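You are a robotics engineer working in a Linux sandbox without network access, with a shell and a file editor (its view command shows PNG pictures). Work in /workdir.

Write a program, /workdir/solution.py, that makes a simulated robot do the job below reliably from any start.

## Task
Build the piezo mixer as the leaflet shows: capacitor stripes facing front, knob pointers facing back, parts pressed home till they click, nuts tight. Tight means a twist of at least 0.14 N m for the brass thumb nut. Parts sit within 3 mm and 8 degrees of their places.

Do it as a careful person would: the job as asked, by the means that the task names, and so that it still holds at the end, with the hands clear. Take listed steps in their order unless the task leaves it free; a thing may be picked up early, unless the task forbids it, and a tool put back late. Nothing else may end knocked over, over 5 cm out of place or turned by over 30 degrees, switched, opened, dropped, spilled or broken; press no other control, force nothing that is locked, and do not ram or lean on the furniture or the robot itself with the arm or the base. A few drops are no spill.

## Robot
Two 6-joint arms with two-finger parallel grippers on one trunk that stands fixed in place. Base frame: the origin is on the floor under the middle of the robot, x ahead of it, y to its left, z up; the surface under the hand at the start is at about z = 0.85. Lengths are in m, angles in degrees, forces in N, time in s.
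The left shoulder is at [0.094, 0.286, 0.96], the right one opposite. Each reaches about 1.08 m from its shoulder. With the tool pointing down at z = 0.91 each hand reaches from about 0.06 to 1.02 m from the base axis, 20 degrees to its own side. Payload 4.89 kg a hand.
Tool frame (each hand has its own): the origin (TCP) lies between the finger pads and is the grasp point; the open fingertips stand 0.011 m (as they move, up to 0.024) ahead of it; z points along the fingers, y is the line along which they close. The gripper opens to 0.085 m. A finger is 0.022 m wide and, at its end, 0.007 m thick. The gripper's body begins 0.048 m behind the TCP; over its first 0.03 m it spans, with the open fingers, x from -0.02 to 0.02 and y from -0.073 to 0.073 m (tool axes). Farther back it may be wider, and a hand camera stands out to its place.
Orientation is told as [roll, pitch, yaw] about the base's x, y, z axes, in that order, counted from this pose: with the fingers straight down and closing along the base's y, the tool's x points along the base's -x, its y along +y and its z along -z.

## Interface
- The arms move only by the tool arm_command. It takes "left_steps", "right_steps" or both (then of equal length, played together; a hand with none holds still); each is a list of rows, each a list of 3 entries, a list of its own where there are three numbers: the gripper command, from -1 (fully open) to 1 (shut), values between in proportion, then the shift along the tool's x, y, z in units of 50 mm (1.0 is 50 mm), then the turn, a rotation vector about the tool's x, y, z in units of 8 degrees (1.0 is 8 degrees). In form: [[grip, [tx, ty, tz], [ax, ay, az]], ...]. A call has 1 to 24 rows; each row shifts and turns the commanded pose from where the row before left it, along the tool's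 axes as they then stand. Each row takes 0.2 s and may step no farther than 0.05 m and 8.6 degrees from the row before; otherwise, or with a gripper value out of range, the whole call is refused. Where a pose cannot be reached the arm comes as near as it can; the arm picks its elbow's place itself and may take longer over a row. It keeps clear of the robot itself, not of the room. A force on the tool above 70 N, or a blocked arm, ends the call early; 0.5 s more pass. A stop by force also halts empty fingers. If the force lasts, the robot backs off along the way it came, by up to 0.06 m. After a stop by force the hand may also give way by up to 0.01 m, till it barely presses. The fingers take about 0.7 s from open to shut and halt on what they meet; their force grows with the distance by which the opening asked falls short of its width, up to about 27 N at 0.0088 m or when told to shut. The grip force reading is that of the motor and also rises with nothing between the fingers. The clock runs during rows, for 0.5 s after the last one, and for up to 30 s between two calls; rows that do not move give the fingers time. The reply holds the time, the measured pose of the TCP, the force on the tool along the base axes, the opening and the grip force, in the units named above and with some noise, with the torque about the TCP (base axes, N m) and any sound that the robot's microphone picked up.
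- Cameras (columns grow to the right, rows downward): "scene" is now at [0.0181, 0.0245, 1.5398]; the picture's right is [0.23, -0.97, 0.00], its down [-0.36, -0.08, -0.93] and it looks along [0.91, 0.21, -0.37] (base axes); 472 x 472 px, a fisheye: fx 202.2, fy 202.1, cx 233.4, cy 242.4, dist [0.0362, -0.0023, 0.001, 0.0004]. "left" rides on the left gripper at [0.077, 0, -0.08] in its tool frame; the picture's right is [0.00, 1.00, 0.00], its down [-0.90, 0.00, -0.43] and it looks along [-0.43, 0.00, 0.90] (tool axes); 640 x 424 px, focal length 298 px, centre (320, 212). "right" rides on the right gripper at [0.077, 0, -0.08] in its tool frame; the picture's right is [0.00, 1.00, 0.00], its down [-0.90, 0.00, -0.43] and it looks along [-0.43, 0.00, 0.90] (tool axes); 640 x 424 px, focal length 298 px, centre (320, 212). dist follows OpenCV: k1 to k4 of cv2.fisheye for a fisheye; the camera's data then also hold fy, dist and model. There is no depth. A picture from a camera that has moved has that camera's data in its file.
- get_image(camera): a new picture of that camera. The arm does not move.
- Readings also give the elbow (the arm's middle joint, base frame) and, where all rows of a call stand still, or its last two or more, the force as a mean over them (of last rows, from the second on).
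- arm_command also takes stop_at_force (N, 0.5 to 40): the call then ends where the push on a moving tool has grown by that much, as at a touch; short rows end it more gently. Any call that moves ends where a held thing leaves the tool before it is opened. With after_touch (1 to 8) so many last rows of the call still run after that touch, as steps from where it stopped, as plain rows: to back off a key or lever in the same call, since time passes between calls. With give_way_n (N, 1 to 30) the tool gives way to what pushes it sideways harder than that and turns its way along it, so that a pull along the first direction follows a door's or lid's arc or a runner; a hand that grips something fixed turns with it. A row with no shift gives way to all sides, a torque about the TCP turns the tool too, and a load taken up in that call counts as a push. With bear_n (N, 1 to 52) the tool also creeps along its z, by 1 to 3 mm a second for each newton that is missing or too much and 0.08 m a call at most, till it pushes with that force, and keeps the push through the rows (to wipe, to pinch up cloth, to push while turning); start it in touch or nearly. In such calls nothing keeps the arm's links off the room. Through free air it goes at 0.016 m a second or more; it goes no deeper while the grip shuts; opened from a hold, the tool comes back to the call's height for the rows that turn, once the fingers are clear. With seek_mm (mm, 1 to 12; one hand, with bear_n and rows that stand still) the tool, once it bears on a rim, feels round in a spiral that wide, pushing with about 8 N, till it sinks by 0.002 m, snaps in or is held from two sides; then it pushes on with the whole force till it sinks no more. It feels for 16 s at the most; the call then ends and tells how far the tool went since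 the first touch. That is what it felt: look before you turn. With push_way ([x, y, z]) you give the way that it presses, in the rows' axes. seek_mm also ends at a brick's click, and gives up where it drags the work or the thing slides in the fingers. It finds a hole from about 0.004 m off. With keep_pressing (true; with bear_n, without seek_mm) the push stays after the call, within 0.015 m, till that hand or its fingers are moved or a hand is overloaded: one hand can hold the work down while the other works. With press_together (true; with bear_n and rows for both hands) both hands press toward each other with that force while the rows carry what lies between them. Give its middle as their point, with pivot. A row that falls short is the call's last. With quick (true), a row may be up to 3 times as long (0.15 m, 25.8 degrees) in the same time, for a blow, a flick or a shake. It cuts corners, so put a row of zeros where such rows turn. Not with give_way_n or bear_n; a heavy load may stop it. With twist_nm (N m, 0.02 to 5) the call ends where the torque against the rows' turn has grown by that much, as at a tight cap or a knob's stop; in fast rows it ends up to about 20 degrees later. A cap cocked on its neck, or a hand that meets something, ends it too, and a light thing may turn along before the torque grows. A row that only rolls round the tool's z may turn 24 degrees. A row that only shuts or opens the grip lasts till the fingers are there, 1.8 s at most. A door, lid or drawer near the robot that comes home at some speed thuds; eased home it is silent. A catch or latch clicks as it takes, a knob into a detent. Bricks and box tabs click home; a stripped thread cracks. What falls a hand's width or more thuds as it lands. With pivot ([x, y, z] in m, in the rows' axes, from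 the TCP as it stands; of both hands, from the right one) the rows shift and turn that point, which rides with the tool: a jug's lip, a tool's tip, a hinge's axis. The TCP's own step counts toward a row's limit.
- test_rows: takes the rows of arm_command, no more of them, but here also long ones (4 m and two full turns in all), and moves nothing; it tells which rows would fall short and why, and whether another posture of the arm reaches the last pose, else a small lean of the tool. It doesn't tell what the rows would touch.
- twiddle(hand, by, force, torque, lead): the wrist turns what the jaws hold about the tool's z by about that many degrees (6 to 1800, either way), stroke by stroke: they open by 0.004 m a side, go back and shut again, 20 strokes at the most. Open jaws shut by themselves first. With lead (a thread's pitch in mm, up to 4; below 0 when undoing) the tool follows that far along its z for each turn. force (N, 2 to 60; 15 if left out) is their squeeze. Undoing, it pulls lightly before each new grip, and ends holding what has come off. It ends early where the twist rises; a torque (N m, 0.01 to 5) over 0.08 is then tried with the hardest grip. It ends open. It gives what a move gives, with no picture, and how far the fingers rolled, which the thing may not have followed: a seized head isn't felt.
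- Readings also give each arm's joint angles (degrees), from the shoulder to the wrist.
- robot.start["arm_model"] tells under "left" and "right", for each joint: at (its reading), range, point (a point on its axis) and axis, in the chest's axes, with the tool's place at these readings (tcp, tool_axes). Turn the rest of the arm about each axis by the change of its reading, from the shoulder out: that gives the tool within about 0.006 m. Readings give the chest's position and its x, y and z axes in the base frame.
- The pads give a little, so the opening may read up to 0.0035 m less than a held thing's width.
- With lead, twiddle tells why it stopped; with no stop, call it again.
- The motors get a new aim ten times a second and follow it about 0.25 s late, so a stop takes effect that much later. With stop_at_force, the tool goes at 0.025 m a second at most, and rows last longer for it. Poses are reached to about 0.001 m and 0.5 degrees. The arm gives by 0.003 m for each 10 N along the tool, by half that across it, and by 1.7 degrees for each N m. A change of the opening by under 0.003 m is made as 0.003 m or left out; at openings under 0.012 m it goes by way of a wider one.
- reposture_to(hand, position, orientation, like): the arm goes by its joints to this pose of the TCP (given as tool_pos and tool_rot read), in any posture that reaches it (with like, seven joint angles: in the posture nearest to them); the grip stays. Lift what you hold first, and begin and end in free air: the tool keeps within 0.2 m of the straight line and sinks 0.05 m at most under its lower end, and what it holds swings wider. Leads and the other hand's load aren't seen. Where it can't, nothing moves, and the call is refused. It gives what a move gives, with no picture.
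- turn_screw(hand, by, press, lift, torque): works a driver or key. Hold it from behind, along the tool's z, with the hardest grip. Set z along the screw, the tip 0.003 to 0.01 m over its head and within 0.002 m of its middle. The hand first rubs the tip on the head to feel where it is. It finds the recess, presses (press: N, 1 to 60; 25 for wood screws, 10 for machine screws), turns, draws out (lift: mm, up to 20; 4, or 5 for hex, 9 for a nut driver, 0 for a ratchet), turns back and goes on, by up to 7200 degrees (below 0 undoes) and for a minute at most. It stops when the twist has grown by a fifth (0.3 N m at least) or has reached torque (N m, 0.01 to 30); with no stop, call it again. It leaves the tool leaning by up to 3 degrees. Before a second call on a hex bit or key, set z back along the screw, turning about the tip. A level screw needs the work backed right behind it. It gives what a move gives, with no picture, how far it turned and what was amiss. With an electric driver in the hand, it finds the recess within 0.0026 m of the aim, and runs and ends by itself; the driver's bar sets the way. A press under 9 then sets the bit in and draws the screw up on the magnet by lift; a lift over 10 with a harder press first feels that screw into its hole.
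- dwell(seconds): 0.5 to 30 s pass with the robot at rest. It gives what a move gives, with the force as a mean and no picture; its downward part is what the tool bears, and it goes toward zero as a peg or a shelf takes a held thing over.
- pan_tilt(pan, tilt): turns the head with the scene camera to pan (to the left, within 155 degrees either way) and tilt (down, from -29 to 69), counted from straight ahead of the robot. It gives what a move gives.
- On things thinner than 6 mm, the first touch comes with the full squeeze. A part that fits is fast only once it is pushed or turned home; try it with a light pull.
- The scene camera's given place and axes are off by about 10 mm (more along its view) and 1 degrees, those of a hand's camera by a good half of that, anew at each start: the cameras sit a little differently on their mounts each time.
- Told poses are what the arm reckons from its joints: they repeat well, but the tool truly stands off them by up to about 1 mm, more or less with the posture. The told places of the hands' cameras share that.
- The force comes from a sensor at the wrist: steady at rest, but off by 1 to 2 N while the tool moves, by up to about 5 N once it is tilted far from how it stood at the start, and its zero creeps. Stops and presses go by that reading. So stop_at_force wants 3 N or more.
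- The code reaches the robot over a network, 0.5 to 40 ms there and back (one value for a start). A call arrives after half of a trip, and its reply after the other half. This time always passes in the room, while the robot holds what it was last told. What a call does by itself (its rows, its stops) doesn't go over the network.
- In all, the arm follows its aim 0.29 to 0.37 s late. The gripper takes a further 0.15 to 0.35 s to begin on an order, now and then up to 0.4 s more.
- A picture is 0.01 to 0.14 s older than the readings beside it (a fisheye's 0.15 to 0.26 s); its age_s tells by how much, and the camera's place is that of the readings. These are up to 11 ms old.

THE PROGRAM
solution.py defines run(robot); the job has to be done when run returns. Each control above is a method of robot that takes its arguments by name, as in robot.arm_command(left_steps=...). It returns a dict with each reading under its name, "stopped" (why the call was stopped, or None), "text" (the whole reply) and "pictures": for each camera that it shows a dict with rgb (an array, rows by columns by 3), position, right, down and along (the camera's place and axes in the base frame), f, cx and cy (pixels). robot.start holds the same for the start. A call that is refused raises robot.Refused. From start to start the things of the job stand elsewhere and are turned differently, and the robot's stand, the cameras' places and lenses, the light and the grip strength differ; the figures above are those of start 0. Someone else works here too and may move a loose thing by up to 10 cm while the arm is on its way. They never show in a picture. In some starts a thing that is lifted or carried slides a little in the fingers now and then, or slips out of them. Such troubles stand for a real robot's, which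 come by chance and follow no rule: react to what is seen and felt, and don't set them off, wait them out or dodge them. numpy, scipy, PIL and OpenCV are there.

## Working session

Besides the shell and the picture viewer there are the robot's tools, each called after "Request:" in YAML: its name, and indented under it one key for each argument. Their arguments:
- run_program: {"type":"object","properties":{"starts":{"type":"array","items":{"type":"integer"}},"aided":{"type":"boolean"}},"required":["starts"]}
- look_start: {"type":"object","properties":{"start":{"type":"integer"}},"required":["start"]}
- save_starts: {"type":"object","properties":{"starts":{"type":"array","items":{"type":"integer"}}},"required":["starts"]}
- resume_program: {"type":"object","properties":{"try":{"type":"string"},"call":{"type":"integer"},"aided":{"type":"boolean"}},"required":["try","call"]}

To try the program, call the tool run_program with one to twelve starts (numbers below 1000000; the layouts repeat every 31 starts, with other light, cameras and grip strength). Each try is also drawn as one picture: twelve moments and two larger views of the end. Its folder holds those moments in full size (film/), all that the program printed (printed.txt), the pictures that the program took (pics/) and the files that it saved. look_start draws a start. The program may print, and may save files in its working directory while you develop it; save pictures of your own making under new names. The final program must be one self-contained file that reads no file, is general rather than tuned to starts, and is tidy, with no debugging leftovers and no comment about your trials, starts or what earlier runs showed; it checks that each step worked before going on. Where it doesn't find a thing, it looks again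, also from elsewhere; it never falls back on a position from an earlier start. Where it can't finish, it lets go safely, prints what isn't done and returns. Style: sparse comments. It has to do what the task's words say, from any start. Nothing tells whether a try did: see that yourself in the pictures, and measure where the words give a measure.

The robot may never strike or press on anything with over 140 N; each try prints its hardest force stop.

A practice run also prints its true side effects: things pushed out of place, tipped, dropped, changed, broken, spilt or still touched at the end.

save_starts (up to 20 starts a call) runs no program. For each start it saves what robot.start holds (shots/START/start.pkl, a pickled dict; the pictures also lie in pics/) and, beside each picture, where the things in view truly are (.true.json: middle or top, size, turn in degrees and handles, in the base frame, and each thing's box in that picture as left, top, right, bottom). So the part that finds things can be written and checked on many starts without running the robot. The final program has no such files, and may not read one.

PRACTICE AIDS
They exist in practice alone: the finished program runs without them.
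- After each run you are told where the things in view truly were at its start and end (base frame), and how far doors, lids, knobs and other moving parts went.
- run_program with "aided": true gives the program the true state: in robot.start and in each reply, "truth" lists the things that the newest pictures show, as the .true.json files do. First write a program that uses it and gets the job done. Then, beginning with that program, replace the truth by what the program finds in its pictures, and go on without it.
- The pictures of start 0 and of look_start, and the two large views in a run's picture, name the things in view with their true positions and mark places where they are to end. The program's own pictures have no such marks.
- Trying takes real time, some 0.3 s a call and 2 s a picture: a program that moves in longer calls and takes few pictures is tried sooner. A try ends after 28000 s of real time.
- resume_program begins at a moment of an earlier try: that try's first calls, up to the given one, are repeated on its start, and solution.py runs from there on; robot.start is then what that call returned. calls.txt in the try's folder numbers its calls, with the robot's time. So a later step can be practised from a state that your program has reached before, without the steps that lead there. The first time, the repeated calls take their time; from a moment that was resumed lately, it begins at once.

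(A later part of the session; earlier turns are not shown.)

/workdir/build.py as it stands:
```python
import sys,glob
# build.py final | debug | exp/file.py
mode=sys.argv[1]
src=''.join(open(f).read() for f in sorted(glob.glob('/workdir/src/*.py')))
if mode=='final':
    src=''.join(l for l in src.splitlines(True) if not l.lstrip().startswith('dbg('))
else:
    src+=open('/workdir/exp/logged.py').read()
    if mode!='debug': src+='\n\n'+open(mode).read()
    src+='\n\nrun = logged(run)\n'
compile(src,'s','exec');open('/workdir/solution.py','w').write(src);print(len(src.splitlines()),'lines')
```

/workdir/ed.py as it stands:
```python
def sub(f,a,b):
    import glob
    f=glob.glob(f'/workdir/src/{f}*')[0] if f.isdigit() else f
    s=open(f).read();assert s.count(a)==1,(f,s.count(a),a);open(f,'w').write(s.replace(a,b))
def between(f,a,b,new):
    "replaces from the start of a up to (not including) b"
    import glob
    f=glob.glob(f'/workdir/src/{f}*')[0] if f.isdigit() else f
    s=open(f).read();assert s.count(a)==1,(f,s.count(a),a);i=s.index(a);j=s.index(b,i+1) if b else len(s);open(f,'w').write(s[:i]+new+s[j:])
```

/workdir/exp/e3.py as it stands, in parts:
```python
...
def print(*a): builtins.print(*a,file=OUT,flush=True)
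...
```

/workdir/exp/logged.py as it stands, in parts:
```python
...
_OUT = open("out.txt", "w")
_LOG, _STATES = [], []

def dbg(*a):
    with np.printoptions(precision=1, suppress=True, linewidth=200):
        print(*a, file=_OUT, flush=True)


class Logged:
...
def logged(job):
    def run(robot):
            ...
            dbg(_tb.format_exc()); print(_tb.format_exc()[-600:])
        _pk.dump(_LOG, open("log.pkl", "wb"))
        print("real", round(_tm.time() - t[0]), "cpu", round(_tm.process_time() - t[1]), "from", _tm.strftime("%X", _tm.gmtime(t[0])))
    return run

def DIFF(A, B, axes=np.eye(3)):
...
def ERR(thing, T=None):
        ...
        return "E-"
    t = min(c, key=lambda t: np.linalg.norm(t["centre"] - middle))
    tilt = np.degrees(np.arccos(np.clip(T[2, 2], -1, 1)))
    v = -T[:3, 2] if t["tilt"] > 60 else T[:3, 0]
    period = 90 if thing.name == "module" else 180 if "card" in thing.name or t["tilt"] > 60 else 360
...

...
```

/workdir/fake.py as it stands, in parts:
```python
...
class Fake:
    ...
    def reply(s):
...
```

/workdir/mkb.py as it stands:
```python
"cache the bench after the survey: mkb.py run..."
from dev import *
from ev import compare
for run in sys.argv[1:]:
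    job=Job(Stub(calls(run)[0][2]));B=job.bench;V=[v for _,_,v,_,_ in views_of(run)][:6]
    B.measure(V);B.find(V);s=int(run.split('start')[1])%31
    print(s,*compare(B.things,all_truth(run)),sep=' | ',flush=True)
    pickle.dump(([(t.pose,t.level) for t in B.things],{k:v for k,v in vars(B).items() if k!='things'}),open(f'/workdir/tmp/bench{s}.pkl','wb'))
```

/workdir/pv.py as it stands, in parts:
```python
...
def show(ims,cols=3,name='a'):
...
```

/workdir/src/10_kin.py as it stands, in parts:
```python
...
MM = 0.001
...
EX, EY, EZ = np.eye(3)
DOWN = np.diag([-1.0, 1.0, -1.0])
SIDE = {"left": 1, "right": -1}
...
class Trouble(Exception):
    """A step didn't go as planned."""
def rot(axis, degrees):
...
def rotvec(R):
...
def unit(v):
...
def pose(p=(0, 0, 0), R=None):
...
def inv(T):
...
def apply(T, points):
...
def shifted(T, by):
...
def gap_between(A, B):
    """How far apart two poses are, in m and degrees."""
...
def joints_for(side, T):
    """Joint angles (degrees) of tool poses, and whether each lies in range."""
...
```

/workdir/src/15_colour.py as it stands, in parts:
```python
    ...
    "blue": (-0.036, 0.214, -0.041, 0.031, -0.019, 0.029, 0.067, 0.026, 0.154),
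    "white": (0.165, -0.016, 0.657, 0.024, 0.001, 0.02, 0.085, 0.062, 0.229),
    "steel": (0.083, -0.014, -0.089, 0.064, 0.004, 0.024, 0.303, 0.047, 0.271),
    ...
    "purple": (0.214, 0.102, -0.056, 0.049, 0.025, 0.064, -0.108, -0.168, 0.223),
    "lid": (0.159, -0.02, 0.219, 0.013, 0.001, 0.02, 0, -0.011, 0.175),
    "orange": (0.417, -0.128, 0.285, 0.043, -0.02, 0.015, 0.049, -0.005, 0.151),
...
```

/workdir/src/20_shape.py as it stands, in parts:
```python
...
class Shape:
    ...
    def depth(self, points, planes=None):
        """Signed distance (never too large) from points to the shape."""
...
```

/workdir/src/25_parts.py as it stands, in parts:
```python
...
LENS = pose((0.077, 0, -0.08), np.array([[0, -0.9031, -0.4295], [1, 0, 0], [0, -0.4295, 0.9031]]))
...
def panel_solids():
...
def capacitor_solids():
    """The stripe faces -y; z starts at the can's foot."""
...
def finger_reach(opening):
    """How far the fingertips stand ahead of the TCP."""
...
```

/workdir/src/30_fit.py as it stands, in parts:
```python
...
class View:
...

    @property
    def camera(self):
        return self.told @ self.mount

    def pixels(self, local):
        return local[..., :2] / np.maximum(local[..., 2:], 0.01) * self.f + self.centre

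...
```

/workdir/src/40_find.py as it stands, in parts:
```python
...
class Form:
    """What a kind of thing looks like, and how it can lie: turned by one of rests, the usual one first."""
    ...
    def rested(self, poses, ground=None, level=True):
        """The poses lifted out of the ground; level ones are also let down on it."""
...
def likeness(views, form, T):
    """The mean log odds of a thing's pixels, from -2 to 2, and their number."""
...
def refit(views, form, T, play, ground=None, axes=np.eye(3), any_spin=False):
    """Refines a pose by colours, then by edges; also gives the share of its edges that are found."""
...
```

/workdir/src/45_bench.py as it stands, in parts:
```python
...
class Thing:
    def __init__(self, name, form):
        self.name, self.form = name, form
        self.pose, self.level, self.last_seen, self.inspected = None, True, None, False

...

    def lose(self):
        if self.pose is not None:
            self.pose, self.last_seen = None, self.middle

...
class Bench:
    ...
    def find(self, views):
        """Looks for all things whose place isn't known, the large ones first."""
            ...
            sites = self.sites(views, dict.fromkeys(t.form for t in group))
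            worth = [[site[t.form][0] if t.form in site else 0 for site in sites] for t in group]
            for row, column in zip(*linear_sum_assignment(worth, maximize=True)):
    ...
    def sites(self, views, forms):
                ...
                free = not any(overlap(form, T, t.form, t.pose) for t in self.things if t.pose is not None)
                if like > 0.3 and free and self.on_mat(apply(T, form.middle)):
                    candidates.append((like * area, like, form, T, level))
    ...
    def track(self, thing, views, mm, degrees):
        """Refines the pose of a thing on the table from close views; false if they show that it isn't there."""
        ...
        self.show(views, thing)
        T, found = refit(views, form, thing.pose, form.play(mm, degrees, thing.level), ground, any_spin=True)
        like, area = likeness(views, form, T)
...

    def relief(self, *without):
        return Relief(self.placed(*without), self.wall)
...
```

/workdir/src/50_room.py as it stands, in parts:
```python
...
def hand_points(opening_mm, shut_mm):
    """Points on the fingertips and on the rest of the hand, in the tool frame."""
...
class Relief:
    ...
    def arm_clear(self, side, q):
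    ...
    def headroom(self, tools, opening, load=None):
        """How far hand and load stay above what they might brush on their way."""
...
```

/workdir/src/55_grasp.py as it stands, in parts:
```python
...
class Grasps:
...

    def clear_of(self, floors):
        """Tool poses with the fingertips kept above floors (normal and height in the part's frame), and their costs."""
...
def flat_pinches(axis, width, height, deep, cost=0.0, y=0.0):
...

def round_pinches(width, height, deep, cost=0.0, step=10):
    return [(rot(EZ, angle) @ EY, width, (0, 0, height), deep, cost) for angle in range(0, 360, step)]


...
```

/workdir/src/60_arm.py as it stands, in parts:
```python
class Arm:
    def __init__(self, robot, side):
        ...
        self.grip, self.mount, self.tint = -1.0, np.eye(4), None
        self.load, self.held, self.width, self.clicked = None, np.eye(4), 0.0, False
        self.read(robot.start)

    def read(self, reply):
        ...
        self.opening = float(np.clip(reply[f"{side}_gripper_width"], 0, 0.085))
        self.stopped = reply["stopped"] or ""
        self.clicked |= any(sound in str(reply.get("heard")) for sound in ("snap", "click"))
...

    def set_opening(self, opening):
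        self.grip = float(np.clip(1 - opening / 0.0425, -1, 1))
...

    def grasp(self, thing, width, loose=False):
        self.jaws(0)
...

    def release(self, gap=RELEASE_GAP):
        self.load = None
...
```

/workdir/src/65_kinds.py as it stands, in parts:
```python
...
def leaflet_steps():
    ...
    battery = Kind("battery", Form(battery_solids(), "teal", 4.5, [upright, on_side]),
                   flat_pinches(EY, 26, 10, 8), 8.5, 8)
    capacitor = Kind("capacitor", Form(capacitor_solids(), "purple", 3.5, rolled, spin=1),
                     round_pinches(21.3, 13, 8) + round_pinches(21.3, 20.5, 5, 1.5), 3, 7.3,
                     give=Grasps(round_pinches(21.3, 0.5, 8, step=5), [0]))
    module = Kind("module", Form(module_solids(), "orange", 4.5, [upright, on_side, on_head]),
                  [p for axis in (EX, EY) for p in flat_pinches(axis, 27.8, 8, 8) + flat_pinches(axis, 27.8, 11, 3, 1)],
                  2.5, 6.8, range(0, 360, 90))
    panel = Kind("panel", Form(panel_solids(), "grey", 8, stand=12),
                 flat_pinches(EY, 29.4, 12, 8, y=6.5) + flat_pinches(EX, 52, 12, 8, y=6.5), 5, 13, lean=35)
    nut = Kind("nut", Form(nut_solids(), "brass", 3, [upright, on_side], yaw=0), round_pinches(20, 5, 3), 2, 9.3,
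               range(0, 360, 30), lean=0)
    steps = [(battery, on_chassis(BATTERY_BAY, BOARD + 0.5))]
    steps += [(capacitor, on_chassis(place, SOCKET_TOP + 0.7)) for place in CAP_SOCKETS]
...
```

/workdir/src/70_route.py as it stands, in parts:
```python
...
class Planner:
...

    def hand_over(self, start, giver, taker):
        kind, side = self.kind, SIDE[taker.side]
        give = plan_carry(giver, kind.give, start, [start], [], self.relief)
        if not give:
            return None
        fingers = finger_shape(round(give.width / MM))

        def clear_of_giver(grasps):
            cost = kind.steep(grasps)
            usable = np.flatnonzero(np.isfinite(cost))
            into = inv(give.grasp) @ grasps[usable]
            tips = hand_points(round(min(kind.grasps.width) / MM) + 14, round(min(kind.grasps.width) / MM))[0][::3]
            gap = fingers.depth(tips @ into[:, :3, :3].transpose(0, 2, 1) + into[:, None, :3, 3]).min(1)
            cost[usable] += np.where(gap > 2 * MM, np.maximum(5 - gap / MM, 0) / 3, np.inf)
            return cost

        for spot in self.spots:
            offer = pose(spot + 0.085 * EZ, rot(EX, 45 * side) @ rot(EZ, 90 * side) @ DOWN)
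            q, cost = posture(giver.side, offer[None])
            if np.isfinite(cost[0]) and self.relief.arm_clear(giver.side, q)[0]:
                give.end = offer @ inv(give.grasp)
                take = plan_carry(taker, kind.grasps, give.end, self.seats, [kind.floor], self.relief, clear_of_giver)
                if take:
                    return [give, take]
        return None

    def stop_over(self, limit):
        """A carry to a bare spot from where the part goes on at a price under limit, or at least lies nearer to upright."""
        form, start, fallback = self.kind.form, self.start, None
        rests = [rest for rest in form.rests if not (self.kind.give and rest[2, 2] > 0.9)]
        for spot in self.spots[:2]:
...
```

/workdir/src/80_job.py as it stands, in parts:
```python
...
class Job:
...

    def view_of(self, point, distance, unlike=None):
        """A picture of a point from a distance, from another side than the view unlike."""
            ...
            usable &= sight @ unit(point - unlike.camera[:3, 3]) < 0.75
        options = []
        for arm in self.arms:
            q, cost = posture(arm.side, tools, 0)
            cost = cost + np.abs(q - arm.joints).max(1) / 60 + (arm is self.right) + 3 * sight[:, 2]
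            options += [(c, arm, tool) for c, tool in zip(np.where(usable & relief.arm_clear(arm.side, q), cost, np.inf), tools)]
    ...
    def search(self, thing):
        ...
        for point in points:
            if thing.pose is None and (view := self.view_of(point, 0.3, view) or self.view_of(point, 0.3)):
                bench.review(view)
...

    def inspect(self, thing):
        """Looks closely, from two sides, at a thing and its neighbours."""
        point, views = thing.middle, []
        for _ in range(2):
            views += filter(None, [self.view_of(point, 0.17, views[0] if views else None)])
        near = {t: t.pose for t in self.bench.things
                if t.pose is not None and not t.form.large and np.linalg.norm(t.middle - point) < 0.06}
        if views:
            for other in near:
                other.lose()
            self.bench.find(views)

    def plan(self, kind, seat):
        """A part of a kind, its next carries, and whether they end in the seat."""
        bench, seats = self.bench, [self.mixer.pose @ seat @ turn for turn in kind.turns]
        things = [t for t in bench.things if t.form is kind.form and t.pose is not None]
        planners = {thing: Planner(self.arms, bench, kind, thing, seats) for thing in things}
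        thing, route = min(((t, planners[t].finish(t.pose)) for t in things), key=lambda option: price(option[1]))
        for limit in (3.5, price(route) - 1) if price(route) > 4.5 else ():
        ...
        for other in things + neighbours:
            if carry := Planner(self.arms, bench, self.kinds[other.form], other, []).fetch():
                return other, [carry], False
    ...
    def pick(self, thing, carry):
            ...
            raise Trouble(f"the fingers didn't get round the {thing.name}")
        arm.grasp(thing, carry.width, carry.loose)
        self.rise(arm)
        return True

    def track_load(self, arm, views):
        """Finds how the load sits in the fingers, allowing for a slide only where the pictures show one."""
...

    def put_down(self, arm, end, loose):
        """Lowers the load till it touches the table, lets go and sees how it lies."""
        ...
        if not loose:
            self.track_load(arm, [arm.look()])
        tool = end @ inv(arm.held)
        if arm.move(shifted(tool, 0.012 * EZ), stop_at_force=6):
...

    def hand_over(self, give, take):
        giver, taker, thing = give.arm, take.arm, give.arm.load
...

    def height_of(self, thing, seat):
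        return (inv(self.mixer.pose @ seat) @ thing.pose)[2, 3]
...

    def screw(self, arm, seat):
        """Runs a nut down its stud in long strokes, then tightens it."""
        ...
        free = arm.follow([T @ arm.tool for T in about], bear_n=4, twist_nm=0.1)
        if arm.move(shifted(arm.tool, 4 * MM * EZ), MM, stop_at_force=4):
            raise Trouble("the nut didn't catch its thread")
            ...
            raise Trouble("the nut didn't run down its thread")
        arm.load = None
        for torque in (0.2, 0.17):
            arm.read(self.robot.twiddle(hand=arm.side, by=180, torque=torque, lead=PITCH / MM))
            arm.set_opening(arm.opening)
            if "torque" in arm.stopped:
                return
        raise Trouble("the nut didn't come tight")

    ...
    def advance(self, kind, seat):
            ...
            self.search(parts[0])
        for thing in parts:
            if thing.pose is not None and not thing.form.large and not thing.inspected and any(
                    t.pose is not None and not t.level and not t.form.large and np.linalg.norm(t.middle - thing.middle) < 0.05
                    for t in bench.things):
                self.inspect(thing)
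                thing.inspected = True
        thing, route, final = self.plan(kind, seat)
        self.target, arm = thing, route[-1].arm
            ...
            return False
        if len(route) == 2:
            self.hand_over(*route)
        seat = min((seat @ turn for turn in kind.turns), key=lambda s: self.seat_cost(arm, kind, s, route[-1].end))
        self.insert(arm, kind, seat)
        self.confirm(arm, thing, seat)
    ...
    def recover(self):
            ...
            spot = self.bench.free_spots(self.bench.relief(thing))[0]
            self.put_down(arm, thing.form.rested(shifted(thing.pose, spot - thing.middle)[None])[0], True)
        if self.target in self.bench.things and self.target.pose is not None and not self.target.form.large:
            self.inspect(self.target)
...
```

```bash
cd /workdir && python - <<'EOF'
from ed import *
sub('15','"white": (0.165, -0.016, 0.657, 0.024, 0.001, 0.02, 0.085, 0.062, 0.229)','"white": (0.16, -0.018, 0.58, 0.024, 0.001, 0.022, 0.085, 0.062, 0.3)')
sub('15','"lid": (0.159, -0.02, 0.219, 0.013, 0.001, 0.02, 0, -0.011, 0.175)','"lid": (0.15, -0.025, 0.1, 0.035, 0.01, 0.025, 0.1, 0, 0.25)')
# grasps
sub('55','''def round_pinches(width, height, deep, cost=0.0, step=10):
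    return [(rot(EZ, angle) @ EY, width, (0, 0, height), deep, cost) for angle in range(0, 360, step)]
''','''def round_pinches(width, height, deep, cost=0.0, angles=range(0, 360, 10)):
    return [(rot(EZ, angle) @ EY, width, (0, 0, height), deep, cost) for angle in angles]
''')
between('65','    capacitor = Kind(','    module = Kind','''    beside_stripe = ((range(70, 111, 10), 0), ((0, 180), 1), (range(250, 291, 10), 2))
    capacitor = Kind("capacitor", Form(capacitor_solids(), "purple", 3.5, rolled, spin=1),
                     [p for angles, cost in beside_stripe for height, deep, more in ((13, 8, 0), (19, 5, 1.5))
                      for p in round_pinches(21.3, height, deep, cost + more, angles)], 3, 7.3,
                     give=Grasps(round_pinches(21.3, -1, 8, angles=range(0, 360, 5)), [0]))
''')
sub('65','''flat_pinches(EY, 29.4, 12, 8, y=6.5) + flat_pinches(EX, 52, 12, 8, y=6.5), 5, 13, lean=35)''','''flat_pinches(EX, 52, 12, 8, y=6.5), 5, 13, lean=35)''')
sub('65','''    panel = Kind("panel", Form(panel_solids(), "grey", 8, stand=12),
                 flat''','''    panel = Kind("panel", Form(panel_solids(), "grey", 8, stand=12), flat''')
sub('65','flat_pinches(EY, 26, 10, 8), 8.5, 8)','flat_pinches(EY, 26, 10, 8), 7, 6)')
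sub('65','BOARD + 0.5','BOARD + 2.3')
# arm
between('60','    def grasp(self','    def release','''    def grasp(self, thing, carry):
        """Shuts the jaws, which centre the thing and lay it flat between them."""
        self.jaws(0)
        if not (carry.width / 4 if carry.loose else carry.width - 4 * MM) < self.opening < carry.width + 4 * MM:
            raise Trouble(f"the fingers didn't close on the {thing.name} as expected")
        off = inv(self.tool) @ thing.pose @ carry.grasp
        self.held = pose(off[:3, 3] * (1, 0, 1), rot(EY, rotvec(off[:3, :3])[1])) @ inv(carry.grasp)
        self.load, self.width, self.sharpness = thing, carry.width, None
        thing.pose = self.tool @ self.held

''')
sub('60','''        self.load, self.held, self.width, self.clicked = None, np.eye(4), 0.0, False
''','''        self.load, self.held, self.width, self.sharpness, self.clicked = None, np.eye(4), 0.0, None, False
''')
sub('60','''        self.stopped = reply''','''        self.squeeze = reply[f"{side}_gripper_force"]
        self.stopped = reply''')
sub('60','''    def set_opening''','''    def settle(self, goal):
        for _ in range(2):
            dbg("  settle", DIFF(goal, self.tool))
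            if gap_between(self.tool, goal)[0] > 0.5 * MM:
                self.move(goal, stop_at_force=6)

    def set_opening''')
# bench
sub('45','self.pose, self.last_seen = None, self.middle','self.pose, self.last_seen, self.inspected = None, self.middle, False')
between('45','        T, found = refit(views, form, thing.pose, form.play(mm','    def relief','''        upright = thing.pose[2, 2] > 0.7
        play = form.play(mm, degrees, thing.level) * (1, 1, 1, 1, 1, 1, upright)
        T, found = refit(views, form, thing.pose, play, ground, any_spin=upright)
        like, area = likeness(views, form, T)
        dbg("  track", thing.name, DIFF(thing.pose, T), "found", round(found, 2), "like", round(like, 2), int(area), ERR(thing, T))
        if area > (6000 if form.large else 300):
            if like > 0.5 and found > 0.3:
                thing.pose = T
            else:
                thing.lose()
        return thing.pose is not None

''')
sub('45','''[site[t.form][0] if t.form in site else 0 for site in sites]''','''[site[t.form][0] if t.form in site else 0 for site in sites]''')
sub('45','if like > 0.3 and free and','if like > 0.3 and area > 120 and free and')
# planner
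between('70','    def hand_over(self','    def stop_over','''    def hand_over(self, start, giver, taker):
        side = SIDE[taker.side]
        give = plan_carry(giver, self.kind.give, start, [start], [], self.relief)
        for spot in self.spots if give else ():
            offer = pose(spot + 0.085 * EZ, rot(EX, 45 * side) @ rot(EZ, 90 * side) @ DOWN)
            q, cost = posture(giver.side, offer[None])
            if np.isfinite(cost[0]) and self.relief.arm_clear(giver.side, q)[0]:
                give.end = offer @ inv(give.grasp)
                if take := self.take_over(taker, give.end, give.grasp, give.width):
                    return [give, take]
        return None

    def take_over(self, taker, start, other_grasp, other_width):
        """The carry that takes the part at a pose out of the other hand and into its seat."""
        kind, fingers = self.kind, finger_shape(round(other_width / MM))
        width = round(kind.grasps.width.min() / MM)
        tips = hand_points(width + 14, width)[0][::3]

        def clear_of_giver(grasps):
            cost = kind.steep(grasps)
            usable = np.flatnonzero(np.isfinite(cost))
            into = inv(other_grasp) @ grasps[usable]
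            gap = fingers.depth(tips @ into[:, :3, :3].transpose(0, 2, 1) + into[:, None, :3, 3]).min(1)
            cost[usable] += np.where(gap > 2 * MM, np.maximum(5 - gap / MM, 0) / 3, np.inf)
            return cost

        grasps = kind.grasps.where(kind.grasps.width < (width + 2) * MM)
        return plan_carry(taker, grasps, start, self.seats, [kind.floor], self.relief, clear_of_giver)

''')
sub('55','''    def clear_of(self''','''    def where(self, chosen):
        some = copy.copy(self)
        vars(some).update({name: values[chosen] for name, values in vars(self).items()})
        return some

    def clear_of(self''')
# job
between('80','    def view_of(self','        options = []','''    def view_of(self, point, distance, way=-EZ, unlike=None):
        """A picture of a point from a distance, looking nearly along way, from another side than the view unlike."""
        turns = np.array([rot(EZ, yaw) @ rot(EY, lean) @ DOWN for yaw in range(0, 360, 20) for lean in (20, 5, -10, -25)])
        tools = np.array([pose(point - turn @ apply(LENS, (0, -0.2 * distance, distance)), turn) for turn in turns])
        relief, sight = self.bench.relief(), unit(point - (tools @ LENS)[:, :3, 3])
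        usable = relief.headroom(tools, 0.085) > 0.025
        if unlike:
            usable &= sight @ unit(point - unlike.camera[:3, 3]) < 0.75
''')
sub('80','+ 3 * sight[:, 2]','- 10 * sight @ way')
sub('80','self.view_of(point, 0.3, view)','self.view_of(point, 0.3, unlike=view)')
between('80','    def inspect(self','    def plan(self','''    def inspect(self, thing):
        """Looks closely at a thing and its neighbours from two sides, at the ends of one that lies."""
        point, views = thing.middle, []
        for end in (1, -1):
            way = unit(end * thing.pose[:3, 2] * (1, 1, 0) - EZ)
            views += filter(None, [self.view_of(point, 0.17, way, views[0] if views else None)])
        near = {t: t.pose for t in self.bench.things
                if t.pose is not None and not t.form.large and np.linalg.norm(t.middle - point) < 0.06}
        if views:
            for other in near:
                other.lose()
            self.bench.find(views)
        for other, old in near.items():
            if other.pose is None and other is not thing:
                other.pose = old
            other.inspected = other.pose is not None

''')
sub('80','''        arm.grasp(thing, carry.width, carry.loose)
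        self.rise(arm)
''','''        arm.grasp(thing, carry)
        thing.home = thing.pose
        if not carry.loose:
            self.track_load(arm)
        self.rise(arm)
''')
between('80','    def track_load(self','    def put_down','''    def track_load(self, arm):
        """Finds how the load sits in the fingers, allowing for a slide only where a new picture shows one."""
        thing, axes, views = arm.load, arm.tool[:3, :3], [arm.look()]
        form, first = thing.form, arm.sharpness is None
        self.bench.show(views, thing)
        spin = 3 * form.spin * (abs(thing.pose[:3, 2] @ axes[:, 2]) > 0.7)
        T, found = refit(views, form, thing.pose, np.array([1, 0.3, 0, 0, 0, 0.3 * form.yaw, spin]), axes=axes, any_spin=spin > 0)
        dbg("  held", thing.name, DIFF(thing.pose, T, axes), "found", round(found, 2), "like", likeness(views, form, T), ERR(thing, T))
        if not first and (gap_between(thing.pose, T)[0] > 0.7 * MM or found < arm.sharpness - 0.2):
            T, found = refit(views, form, thing.pose, np.array([2, 0.3, 3, 0, 6, 0.3 * form.yaw, spin]), axes=axes)
            dbg("  SLID", thing.name, DIFF(thing.pose, T, axes), "found", round(found, 2), "like", likeness(views, form, T), ERR(thing, T))
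        if likeness(views, form, T)[0] < 0.2:
            raise Trouble(f"the {thing.name} sits askew in the fingers")
        thing.pose, arm.held, arm.sharpness = T, inv(arm.tool) @ T, found
        return views[0]

''')
sub('80','''            self.track_load(arm, [arm.look()])
        tool = end''','''            self.track_load(arm)
        tool = end''')
between('80','    def hand_over(self','    def height_of','''    def hand_over(self, kind, seat, give, take):
        """Passes the load to the other hand; gives that hand's carry."""
        giver, taker, thing = give.arm, take.arm, give.arm.load
        self.travel(giver, give.end @ inv(giver.held))
        self.track_load(giver)
        taker.set_opening(take.width + 0.014)
        self.travel(taker, thing.pose @ take.grasp @ pose(-0.06 * EZ))
        planner, views = self.planner(thing, kind, seat), []
        for back in (0.06, 0.025):
            views.append(taker.look())
            for view in views:
                view.hands[1:] = [(finger_shape(round(giver.opening / MM)), thing.pose @ inv(giver.held))]
            self.bench.show(views, thing)
            play = np.array([3, 3, 3, 0.5, 0.5, 0.5, 4 * thing.form.spin]) / len(views)
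            T, found = refit(views, thing.form, thing.pose, play, any_spin=True)
            dbg("  offered", DIFF(thing.pose, T), "found", round(found, 2), "like", likeness(views, thing.form, T), ERR(thing, T))
            grasp = inv(T) @ shifted(giver.tool, T[:3, 3] - apply(giver.tool, giver.held[:3, 3]))
            take = planner.take_over(taker, T, grasp, give.width)
            if not take or likeness(views, thing.form, T)[0] < 0.4:
                raise Trouble(f"the {thing.name} can't be taken over as it is held")
            thing.pose, giver.held = T, inv(grasp)
            for distance in (back, back - 0.025):
                if not taker.move(T @ take.grasp @ pose(-distance * EZ), stop_at_force=6):
                    raise Trouble(f"the second hand didn't get round the {thing.name}")
        taker.grasp(thing, take)
        giver.release(7 * MM)
        giver.move(giver.tool @ pose(-0.06 * EZ), stop_at_force=8)
        thing.pose = taker.tool @ taker.held
        self.track_load(taker)
        self.use(taker)
        return take

    def line_up(self, arm, kind, seat):
        """Brings the load to just above its seat, steering by the pictures; false if the mixer isn't there."""
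        thing = arm.load
        aside = pose(-0.035 * EX * thing.form.large)
        self.travel(arm, self.aloft(arm, self.mixer.pose @ seat @ inv(arm.held) @ aside))
        for height, play in ((7 * MM, 3), (2 * MM, 1)):
            view = self.track_load(arm)
            if not self.bench.track(self.mixer, [view], play, play / 2):
                self.bench.find([view])
                return False
            tool = self.mixer.pose @ seat @ inv(arm.held)
            above = shifted(tool, (kind.rim + height) * EZ)
            if not joints_for(arm.side, [tool, above])[1].all():
                raise Trouble(f"the seat of the {thing.name} is out of reach")
            if gap_between(above, shifted(arm.tool, (above[2, 3] - arm.tool[2, 3]) * EZ))[0] > 3 * MM:
                arm.move(shifted(above, (arm.tool[2, 3] - above[2, 3]) * EZ), stop_at_force=6)
            if not arm.move(above, stop_at_force=6):
                raise Trouble(f"the {thing.name} met something above its seat")
        arm.settle(above)
        return True

''')
between('80','    def height_of(self','    def screw','''    def offset(self, thing, seat):
        """How far a part is beside and above its seat, and by how many degrees it leans."""
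        T = inv(self.mixer.pose @ seat) @ thing.pose
        return np.linalg.norm(T[:2, 3]), T[2, 3], math.degrees(math.acos(min(1, T[2, 2])))

    def insert(self, arm, kind, seat):
        thing = arm.load
        for _ in range(4):
            if self.mixer.pose is None:
                break
            if not self.line_up(arm, kind, seat):
                continue
            arm.clicked = False
            arm.press({"panel": 12, "nut": 8}.get(kind.name, min(27, 0.82 * arm.squeeze)), seek_mm=4)
            dbg("  pressed", arm.clicked, DIFF(self.mixer.pose @ seat, thing.pose), ERR(thing))
            if kind.name == "nut":
                if self.screw(arm, seat):
                    return
            elif arm.clicked:
                return arm.release()
            else:
                if kind.name == "panel":
                    arm.press(12)
                self.track_load(arm)
                beside, above, lean = self.offset(thing, seat)
                if beside < 3 * MM and lean < 8 and above < (2.5 * MM if kind.name == "panel" else kind.rim - 1.2 * MM):
                    arm.release()
                    return kind.name == "panel" or self.tap(arm, thing, seat)
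            self.rise(arm, stop_at_force=15)
        raise Trouble(f"the {thing.name} didn't find its seat")

    def tap(self, arm, thing, seat):
        """Pushes a part home with the shut fingertips."""
        turn, top = arm.tool[:3, :3], apply(self.mixer.pose @ seat, thing.form.shape.outer[:, 2].max() * EZ)
        corner = np.array([-6 * MM * np.clip(20 * turn[2, 0], -1, 1), 0, finger_reach(0) - 5 * MM])
        tool = pose(top + 5 * MM * EZ - turn @ corner, turn)
        arm.move(shifted(arm.tool, (tool[2, 3] - arm.tool[2, 3] + 0.016) * EZ), stop_at_force=8)
        arm.jaws(0)
        arm.move(shifted(tool, 0.012 * EZ), stop_at_force=6)
        arm.move(shifted(tool, -0.012 * EZ), 1.5 * MM, stop_at_force=36)
        dbg("  tapped", arm.clicked, (arm.tool[2, 3] - tool[2, 3]) / MM)
        if not arm.clicked and abs(arm.tool[2, 3] - tool[2, 3]) > 1.5 * MM:
            raise Trouble(f"the {thing.name} didn't click home")

''')
between('80','        if arm.move(shifted(arm.tool, 4 * MM * EZ), MM','        arm.load = None\n        for torque','''        if arm.move(shifted(arm.tool, 5 * MM * EZ), MM, stop_at_force=4):
            return False
        arm.press(2, rest=2)
        centred = Carry(arm, None, arm.width, None, 0)
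        for _ in range(12):
            dbg("  stroke", free, np.array(self.offset(thing, seat)) / (MM, MM, 1), arm.joints[5], ERR(thing))
            if not free:
                break
            arm.release()
            arm.move(pose(np.r_[axis[:2], arm.tool[2, 3]], arm.tool[:3, :3]))
            arm.roll(-WRIST_SWEEP - sense * arm.joints[5])
            centred.grasp = inv(thing.pose) @ shifted(arm.tool, (thing.pose[:3, 3] - arm.tool[:3, 3]) * (1, 1, 0))
            arm.grasp(thing, centred)
            free = arm.roll(2 * WRIST_SWEEP, bear_n=4, twist_nm=0.1)
        if free or self.offset(thing, seat)[1] > 3 * MM:
            raise Trouble("the nut didn't run down its thread")
''')
sub('80','''            if "torque" in arm.stopped:
                return
''','''            if "torque" in arm.stopped:
                return True
''')
between('80','        for thing in parts:\n            if thing.pose is not None and not thing.form.large and not thing.inspected','        thing, route, final','''        for thing in parts:
            if thing.pose is not None and not thing.form.large and not thing.inspected and any(
                    t.pose is not None and t.askew and np.linalg.norm(t.middle - thing.middle) < 0.05 for t in bench.things):
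                self.inspect(thing)
        if all(t.pose is None for t in parts):
            return False
''')
sub('45','''    def lose(self):''','''    @property
    def askew(self):
        """Whether a small thing lies otherwise than is usual for it."""
        return not self.form.large and not (self.level and abs(self.pose[2, :3] @ self.form.rests[0][2]) > 0.9)

    def lose(self):''')
sub('45','self.pose, self.level, self.last_seen, self.inspected = None, True, None, False','self.pose, self.level, self.last_seen, self.inspected, self.home = None, True, None, False, None')
sub('80','''        if len(route) == 2:
            self.hand_over(*route)
        seat = min((seat @ turn for turn in kind.turns), key=lambda s: self.seat_cost(arm, kind, s, route[-1].end))
''','''        carry = self.hand_over(kind, seat, *route) if len(route) == 2 else route[0]
        seat = min((seat @ turn for turn in kind.turns), key=lambda s: self.seat_cost(arm, kind, s, carry.end))
''')
between('80','    def plan(self','        thing, route = min(','''    def planner(self, thing, kind, seat):
        return Planner(self.arms, self.bench, kind, thing, [self.mixer.pose @ seat @ turn for turn in kind.turns])

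    def plan(self, kind, seat):
        """A part of a kind, its next carries, and whether they end in the seat."""
        bench = self.bench
        things = [t for t in bench.things if t.form is kind.form and t.pose is not None]
        planners = {thing: self.planner(thing, kind, seat) for thing in things}
''')
sub('80','Planner(self.arms, bench, self.kinds[other.form], other, []).fetch()','self.planner(other, self.kinds[other.form], seat).fetch()')
sub('80','''            self.put_down(arm, thing.form.rested(shifted(thing.pose, spot - thing.middle)[None])[0], True)
''','''            end = thing.form.rested(shifted(thing.pose, spot - thing.middle)[None])[0]
            self.put_down(arm, thing.home if thing.form.large else end, True)
''')
sub('exp/logged.py','''    t = min(c, key=lambda t: np.linalg.norm(t["centre"] - middle))
''','''    t = min(c, key=lambda t: np.linalg.norm(t["centre"] - middle))
    _TRACKS.append((len(_LOG) - 1, thing.name, T, t))
''')
sub('exp/logged.py','_LOG, _STATES = [], []','_LOG, _STATES, _TRACKS = [], [], []')
sub('exp/logged.py','''        _pk.dump(_LOG, open("log.pkl", "wb"))
''','''        _pk.dump(_LOG, open("log.pkl", "wb"))
        _pk.dump(_TRACKS, open("tracks.pkl", "wb"))
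''')
sub('exp/logged.py','''        print(*a, file=_OUT''','''        print(*(np.array(x) if isinstance(x, tuple) else x for x in a), file=_OUT''')
EOF
export OMP_NUM_THREADS=1 OPENBLAS_NUM_THREADS=1; python pt.py 0 2 && python build.py debug
```

```text
0 19 s capc:L0.1>R5.6 redc:L2.5~L0.5>R6.7 yelc:L0.6>R6.7 grec:L0.5~R0.7>L6.7 bluc:L1.5>R5.0 blak:L3.1
2 19 s batb:L5.2~~L2.0 capc:L0.3>R6.2 redc:L3.4~R0.7>L6.7 yelc:L0.5~R0.7>L6.7 grec:L0.5>R7.0 bluc:L5.6~R0.7>L6.7 yelk:R3.3
1912 lines
```

Request:
run_program:
  starts: [1,0,8]
  aided: true

```text
start 1: the program ran to its end; ended at 312 s after 161 calls; force stops 0; side effects: mx can1 is still touched; picture: runs/010_start1/film.png
truly, at the start (base frame, m): mixer chassis middle [0.545, 0.287, 0.887], turned 24.0 degrees; mixer panel middle [0.787, 0.331, 0.872], turned -91.0 degrees; block battery middle [0.864, 0.571, 0.859], turned 175.0 degrees; purple capacitor middle [0.619, 0.522, 0.873], turned -90.0 degrees; orange output module middle [0.548, 0.546, 0.862], turned 5.0 degrees; red channel card middle [0.587, 0.67, 0.856], turned -66.0 degrees; yellow channel card middle [0.764, 0.51, 0.856], turned -24.0 degrees; blue channel card middle [0.786, 0.667, 0.856], turned -40.0 degrees; brass thumb nut middle [0.58, 0.124, 0.855], turned -72.0 degrees; brass thumb nut middle [0.478, 0.111, 0.855], turned -77.0 degrees; brass thumb nut middle [0.654, 0.131, 0.855], turned -139.0 degrees; brass thumb nut middle [0.593, 0.076, 0.855], turned -68.0 degrees; red level knob middle [0.66, 0.077, 0.858], turned 23.0 degrees; yellow level knob middle [0.814, 0.122, 0.858], turned -141.0 degrees; green level knob middle [0.721, 0.151, 0.858], turned -85.0 degrees; blue level knob middle [0.708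, 0.067, 0.858], turned -48.0 degrees
truly, at the end (base frame, m): mixer chassis middle [0.545, 0.287, 0.887], turned 24.0 degrees; mixer panel middle [0.787, 0.331, 0.872], turned -91.0 degrees; block battery middle [0.467, 0.309, 0.877], turned 24.0 degrees; purple capacitor middle [0.28, -0.176, 1.146], turned 71.0 degrees; brass thumb nut middle [0.478, 0.111, 0.855], turned -77.0 degrees; sponge middle [0.6, -0.28, 0.866]
Stopped: there is no free way for the arm. Not done: capacitor, capacitor, module, red card, yellow card, green card, blue card, panel, nut, nut, nut, nut, red knob, yellow knob, green knob, blue knob, black knob
real 490 cpu 40 from 19:34:20

start 0: the program ran to its end; ended at 100 s after 67 calls; force stops 0; side effects: none; picture: runs/010_start0/film.png
truly, at the start (base frame, m): mixer chassis middle [0.643, 0.18, 0.887], turned -3.0 degrees; mixer panel middle [0.899, 0.227, 0.872], turned -90.0 degrees; block battery middle [0.571, 0.449, 0.859], turned -119.0 degrees; purple capacitor middle [0.719, 0.518, 0.873], turned -90.0 degrees; purple capacitor middle [0.647, 0.375, 0.861], turned 18.0 degrees; orange output module middle [0.528, 0.385, 0.862], turned -73.0 degrees; red channel card middle [0.55, 0.538, 0.856], turned -160.0 degrees; yellow channel card middle [0.582, 0.313, 0.856], turned -106.0 degrees; green channel card middle [0.739, 0.335, 0.856], turned 3.0 degrees; blue channel card middle [0.868, 0.509, 0.856], turned 119.0 degrees; brass thumb nut middle [0.63, 0.041, 0.855], turned 75.0 degrees; brass thumb nut middle [0.62, -0.042, 0.855], turned -121.0 degrees; brass thumb nut middle [0.692, 0.069, 0.855], turned -129.0 degrees; brass thumb nut middle [0.68, -0.054, 0.855], turned -77.0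 degrees; red level knob middle [0.75, 0.059, 0.858], turned 28.0 degrees; yellow level knob middle [0.793, -0.032, 0.858], turned 167.0 degrees
truly, at the end (base frame, m): mixer chassis middle [0.643, 0.18, 0.887], turned -3.0 degrees; mixer panel middle [0.899, 0.227, 0.872], turned -90.0 degrees; block battery middle [0.571, 0.449, 0.859], turned -119.0 degrees; purple capacitor middle [0.647, 0.375, 0.861], turned 18.0 degrees; orange output module middle [0.528, 0.385, 0.862], turned -73.0 degrees; red channel card middle [0.55, 0.538, 0.856], turned -160.0 degrees; yellow channel card middle [0.582, 0.313, 0.856], turned -106.0 degrees; green channel card middle [0.739, 0.335, 0.856], turned 3.0 degrees; brass thumb nut middle [0.63, 0.041, 0.855], turned 75.0 degrees; brass thumb nut middle [0.62, -0.042, 0.855], turned -121.0 degrees; brass thumb nut middle [0.692, 0.069, 0.855], turned -129.0 degrees; red level knob middle [0.75, 0.059, 0.858], turned 28.0 degrees; pink parts rack middle [0.755, 0.47, 0.857], turned -90.0 degrees; sponge middle [0.7, -0.38, 0.866]; sprung tester contact middle [0.69, -0.495, 0.868], slid to -0.0 (shut 0.0, open 0.003); battery tester middle [0.71, -0.52, 0.861], turned -90.0 degrees
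truly, parts that move: sprung tester contact slides from 0 (shut) to 3 (open) mm: -0 at the start, -0 to -0 on the way, -0 at the end
Stopped: the battery didn't get into its seat. Not done: battery, capacitor, capacitor, module, red card, yellow card, green card, blue card, panel, nut, nut, nut, nut, red knob, yellow knob, green knob, blue knob, black knob
real 174 cpu 37 from 19:34:20

start 8: the program ran to its end; ended at 548 s after 298 calls; force stops 0; side effects: mx can2 on the floor; picture: runs/010_start8/film.png
truly, at the start (base frame, m): mixer chassis middle [0.72, 0.275, 0.887], turned -90.0 degrees; mixer panel middle [0.898, 0.275, 0.872], turned -90.0 degrees; block battery middle [0.858, 0.452, 0.859], turned -92.0 degrees; purple capacitor middle [0.719, 0.568, 0.873], turned -90.0 degrees; purple capacitor middle [0.719, 0.472, 0.873], turned -90.0 degrees; orange output module middle [0.851, 0.638, 0.862], turned -32.0 degrees; red channel card middle [0.583, 0.61, 0.856], turned 10.0 degrees; yellow channel card middle [0.543, 0.515, 0.856], turned -15.0 degrees; green channel card middle [0.568, 0.4, 0.856], turned -164.0 degrees; blue channel card middle [0.576, 0.288, 0.856], turned 62.0 degrees; brass thumb nut middle [0.638, 0.09, 0.855], turned -77.0 degrees; brass thumb nut middle [0.654, 0.048, 0.855], turned 125.0 degrees; brass thumb nut middle [0.77, 0.084, 0.855], turned -107.0 degrees; brass thumb nut middle [0.624, -0.005, 0.855], turned -77.0 degrees; red level knob middle [0.774, 0.019, 0.858], turned -30.0 degrees; yellow level knob middle [0.873, 0.092, 0.858], turned -176.0 degrees
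truly, at the end (base frame, m): mixer chassis middle [0.72, 0.273, 0.887], turned -90.0 degrees; purple capacitor middle [0.442, 0.003, 0.861], turned 70.0 degrees; purple capacitor middle [0.387, -0.13, 0.011], turned -98.0 degrees; yellow channel card middle [0.543, 0.515, 0.856], turned -15.0 degrees; green channel card middle [0.568, 0.4, 0.856], turned -164.0 degrees; blue channel card middle [0.576, 0.288, 0.856], turned 62.0 degrees; brass thumb nut middle [0.638, 0.09, 0.855], turned -77.0 degrees; brass thumb nut middle [0.654, 0.048, 0.855], turned 125.0 degrees; brass thumb nut middle [0.77, 0.084, 0.855], turned -107.0 degrees; brass thumb nut middle [0.624, -0.005, 0.855], turned -77.0 degrees; sprung tester contact middle [0.69, -0.445, 0.868], slid to -0.0 (shut 0.0, open 0.003); sponge middle [0.7, -0.33, 0.866]; battery tester middle [0.71, -0.47, 0.861], turned -90.0 degrees; green battery cell middle [0.815, -0.198, 0.859], turned 0.0 degrees
truly, parts that move: sprung tester contact slides from 0 (shut) to 3 (open) mm: -0 at the start, -0 to -0 on the way, -0 at the end
Stopped: the capacitor didn't get into its seat. Not done: capacitor, capacitor, module, red card, yellow card, green card, blue card, panel, nut, nut, nut, nut, red knob, yellow knob, green knob, blue knob, black knob
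real 831 cpu 74 from 19:34:20
```

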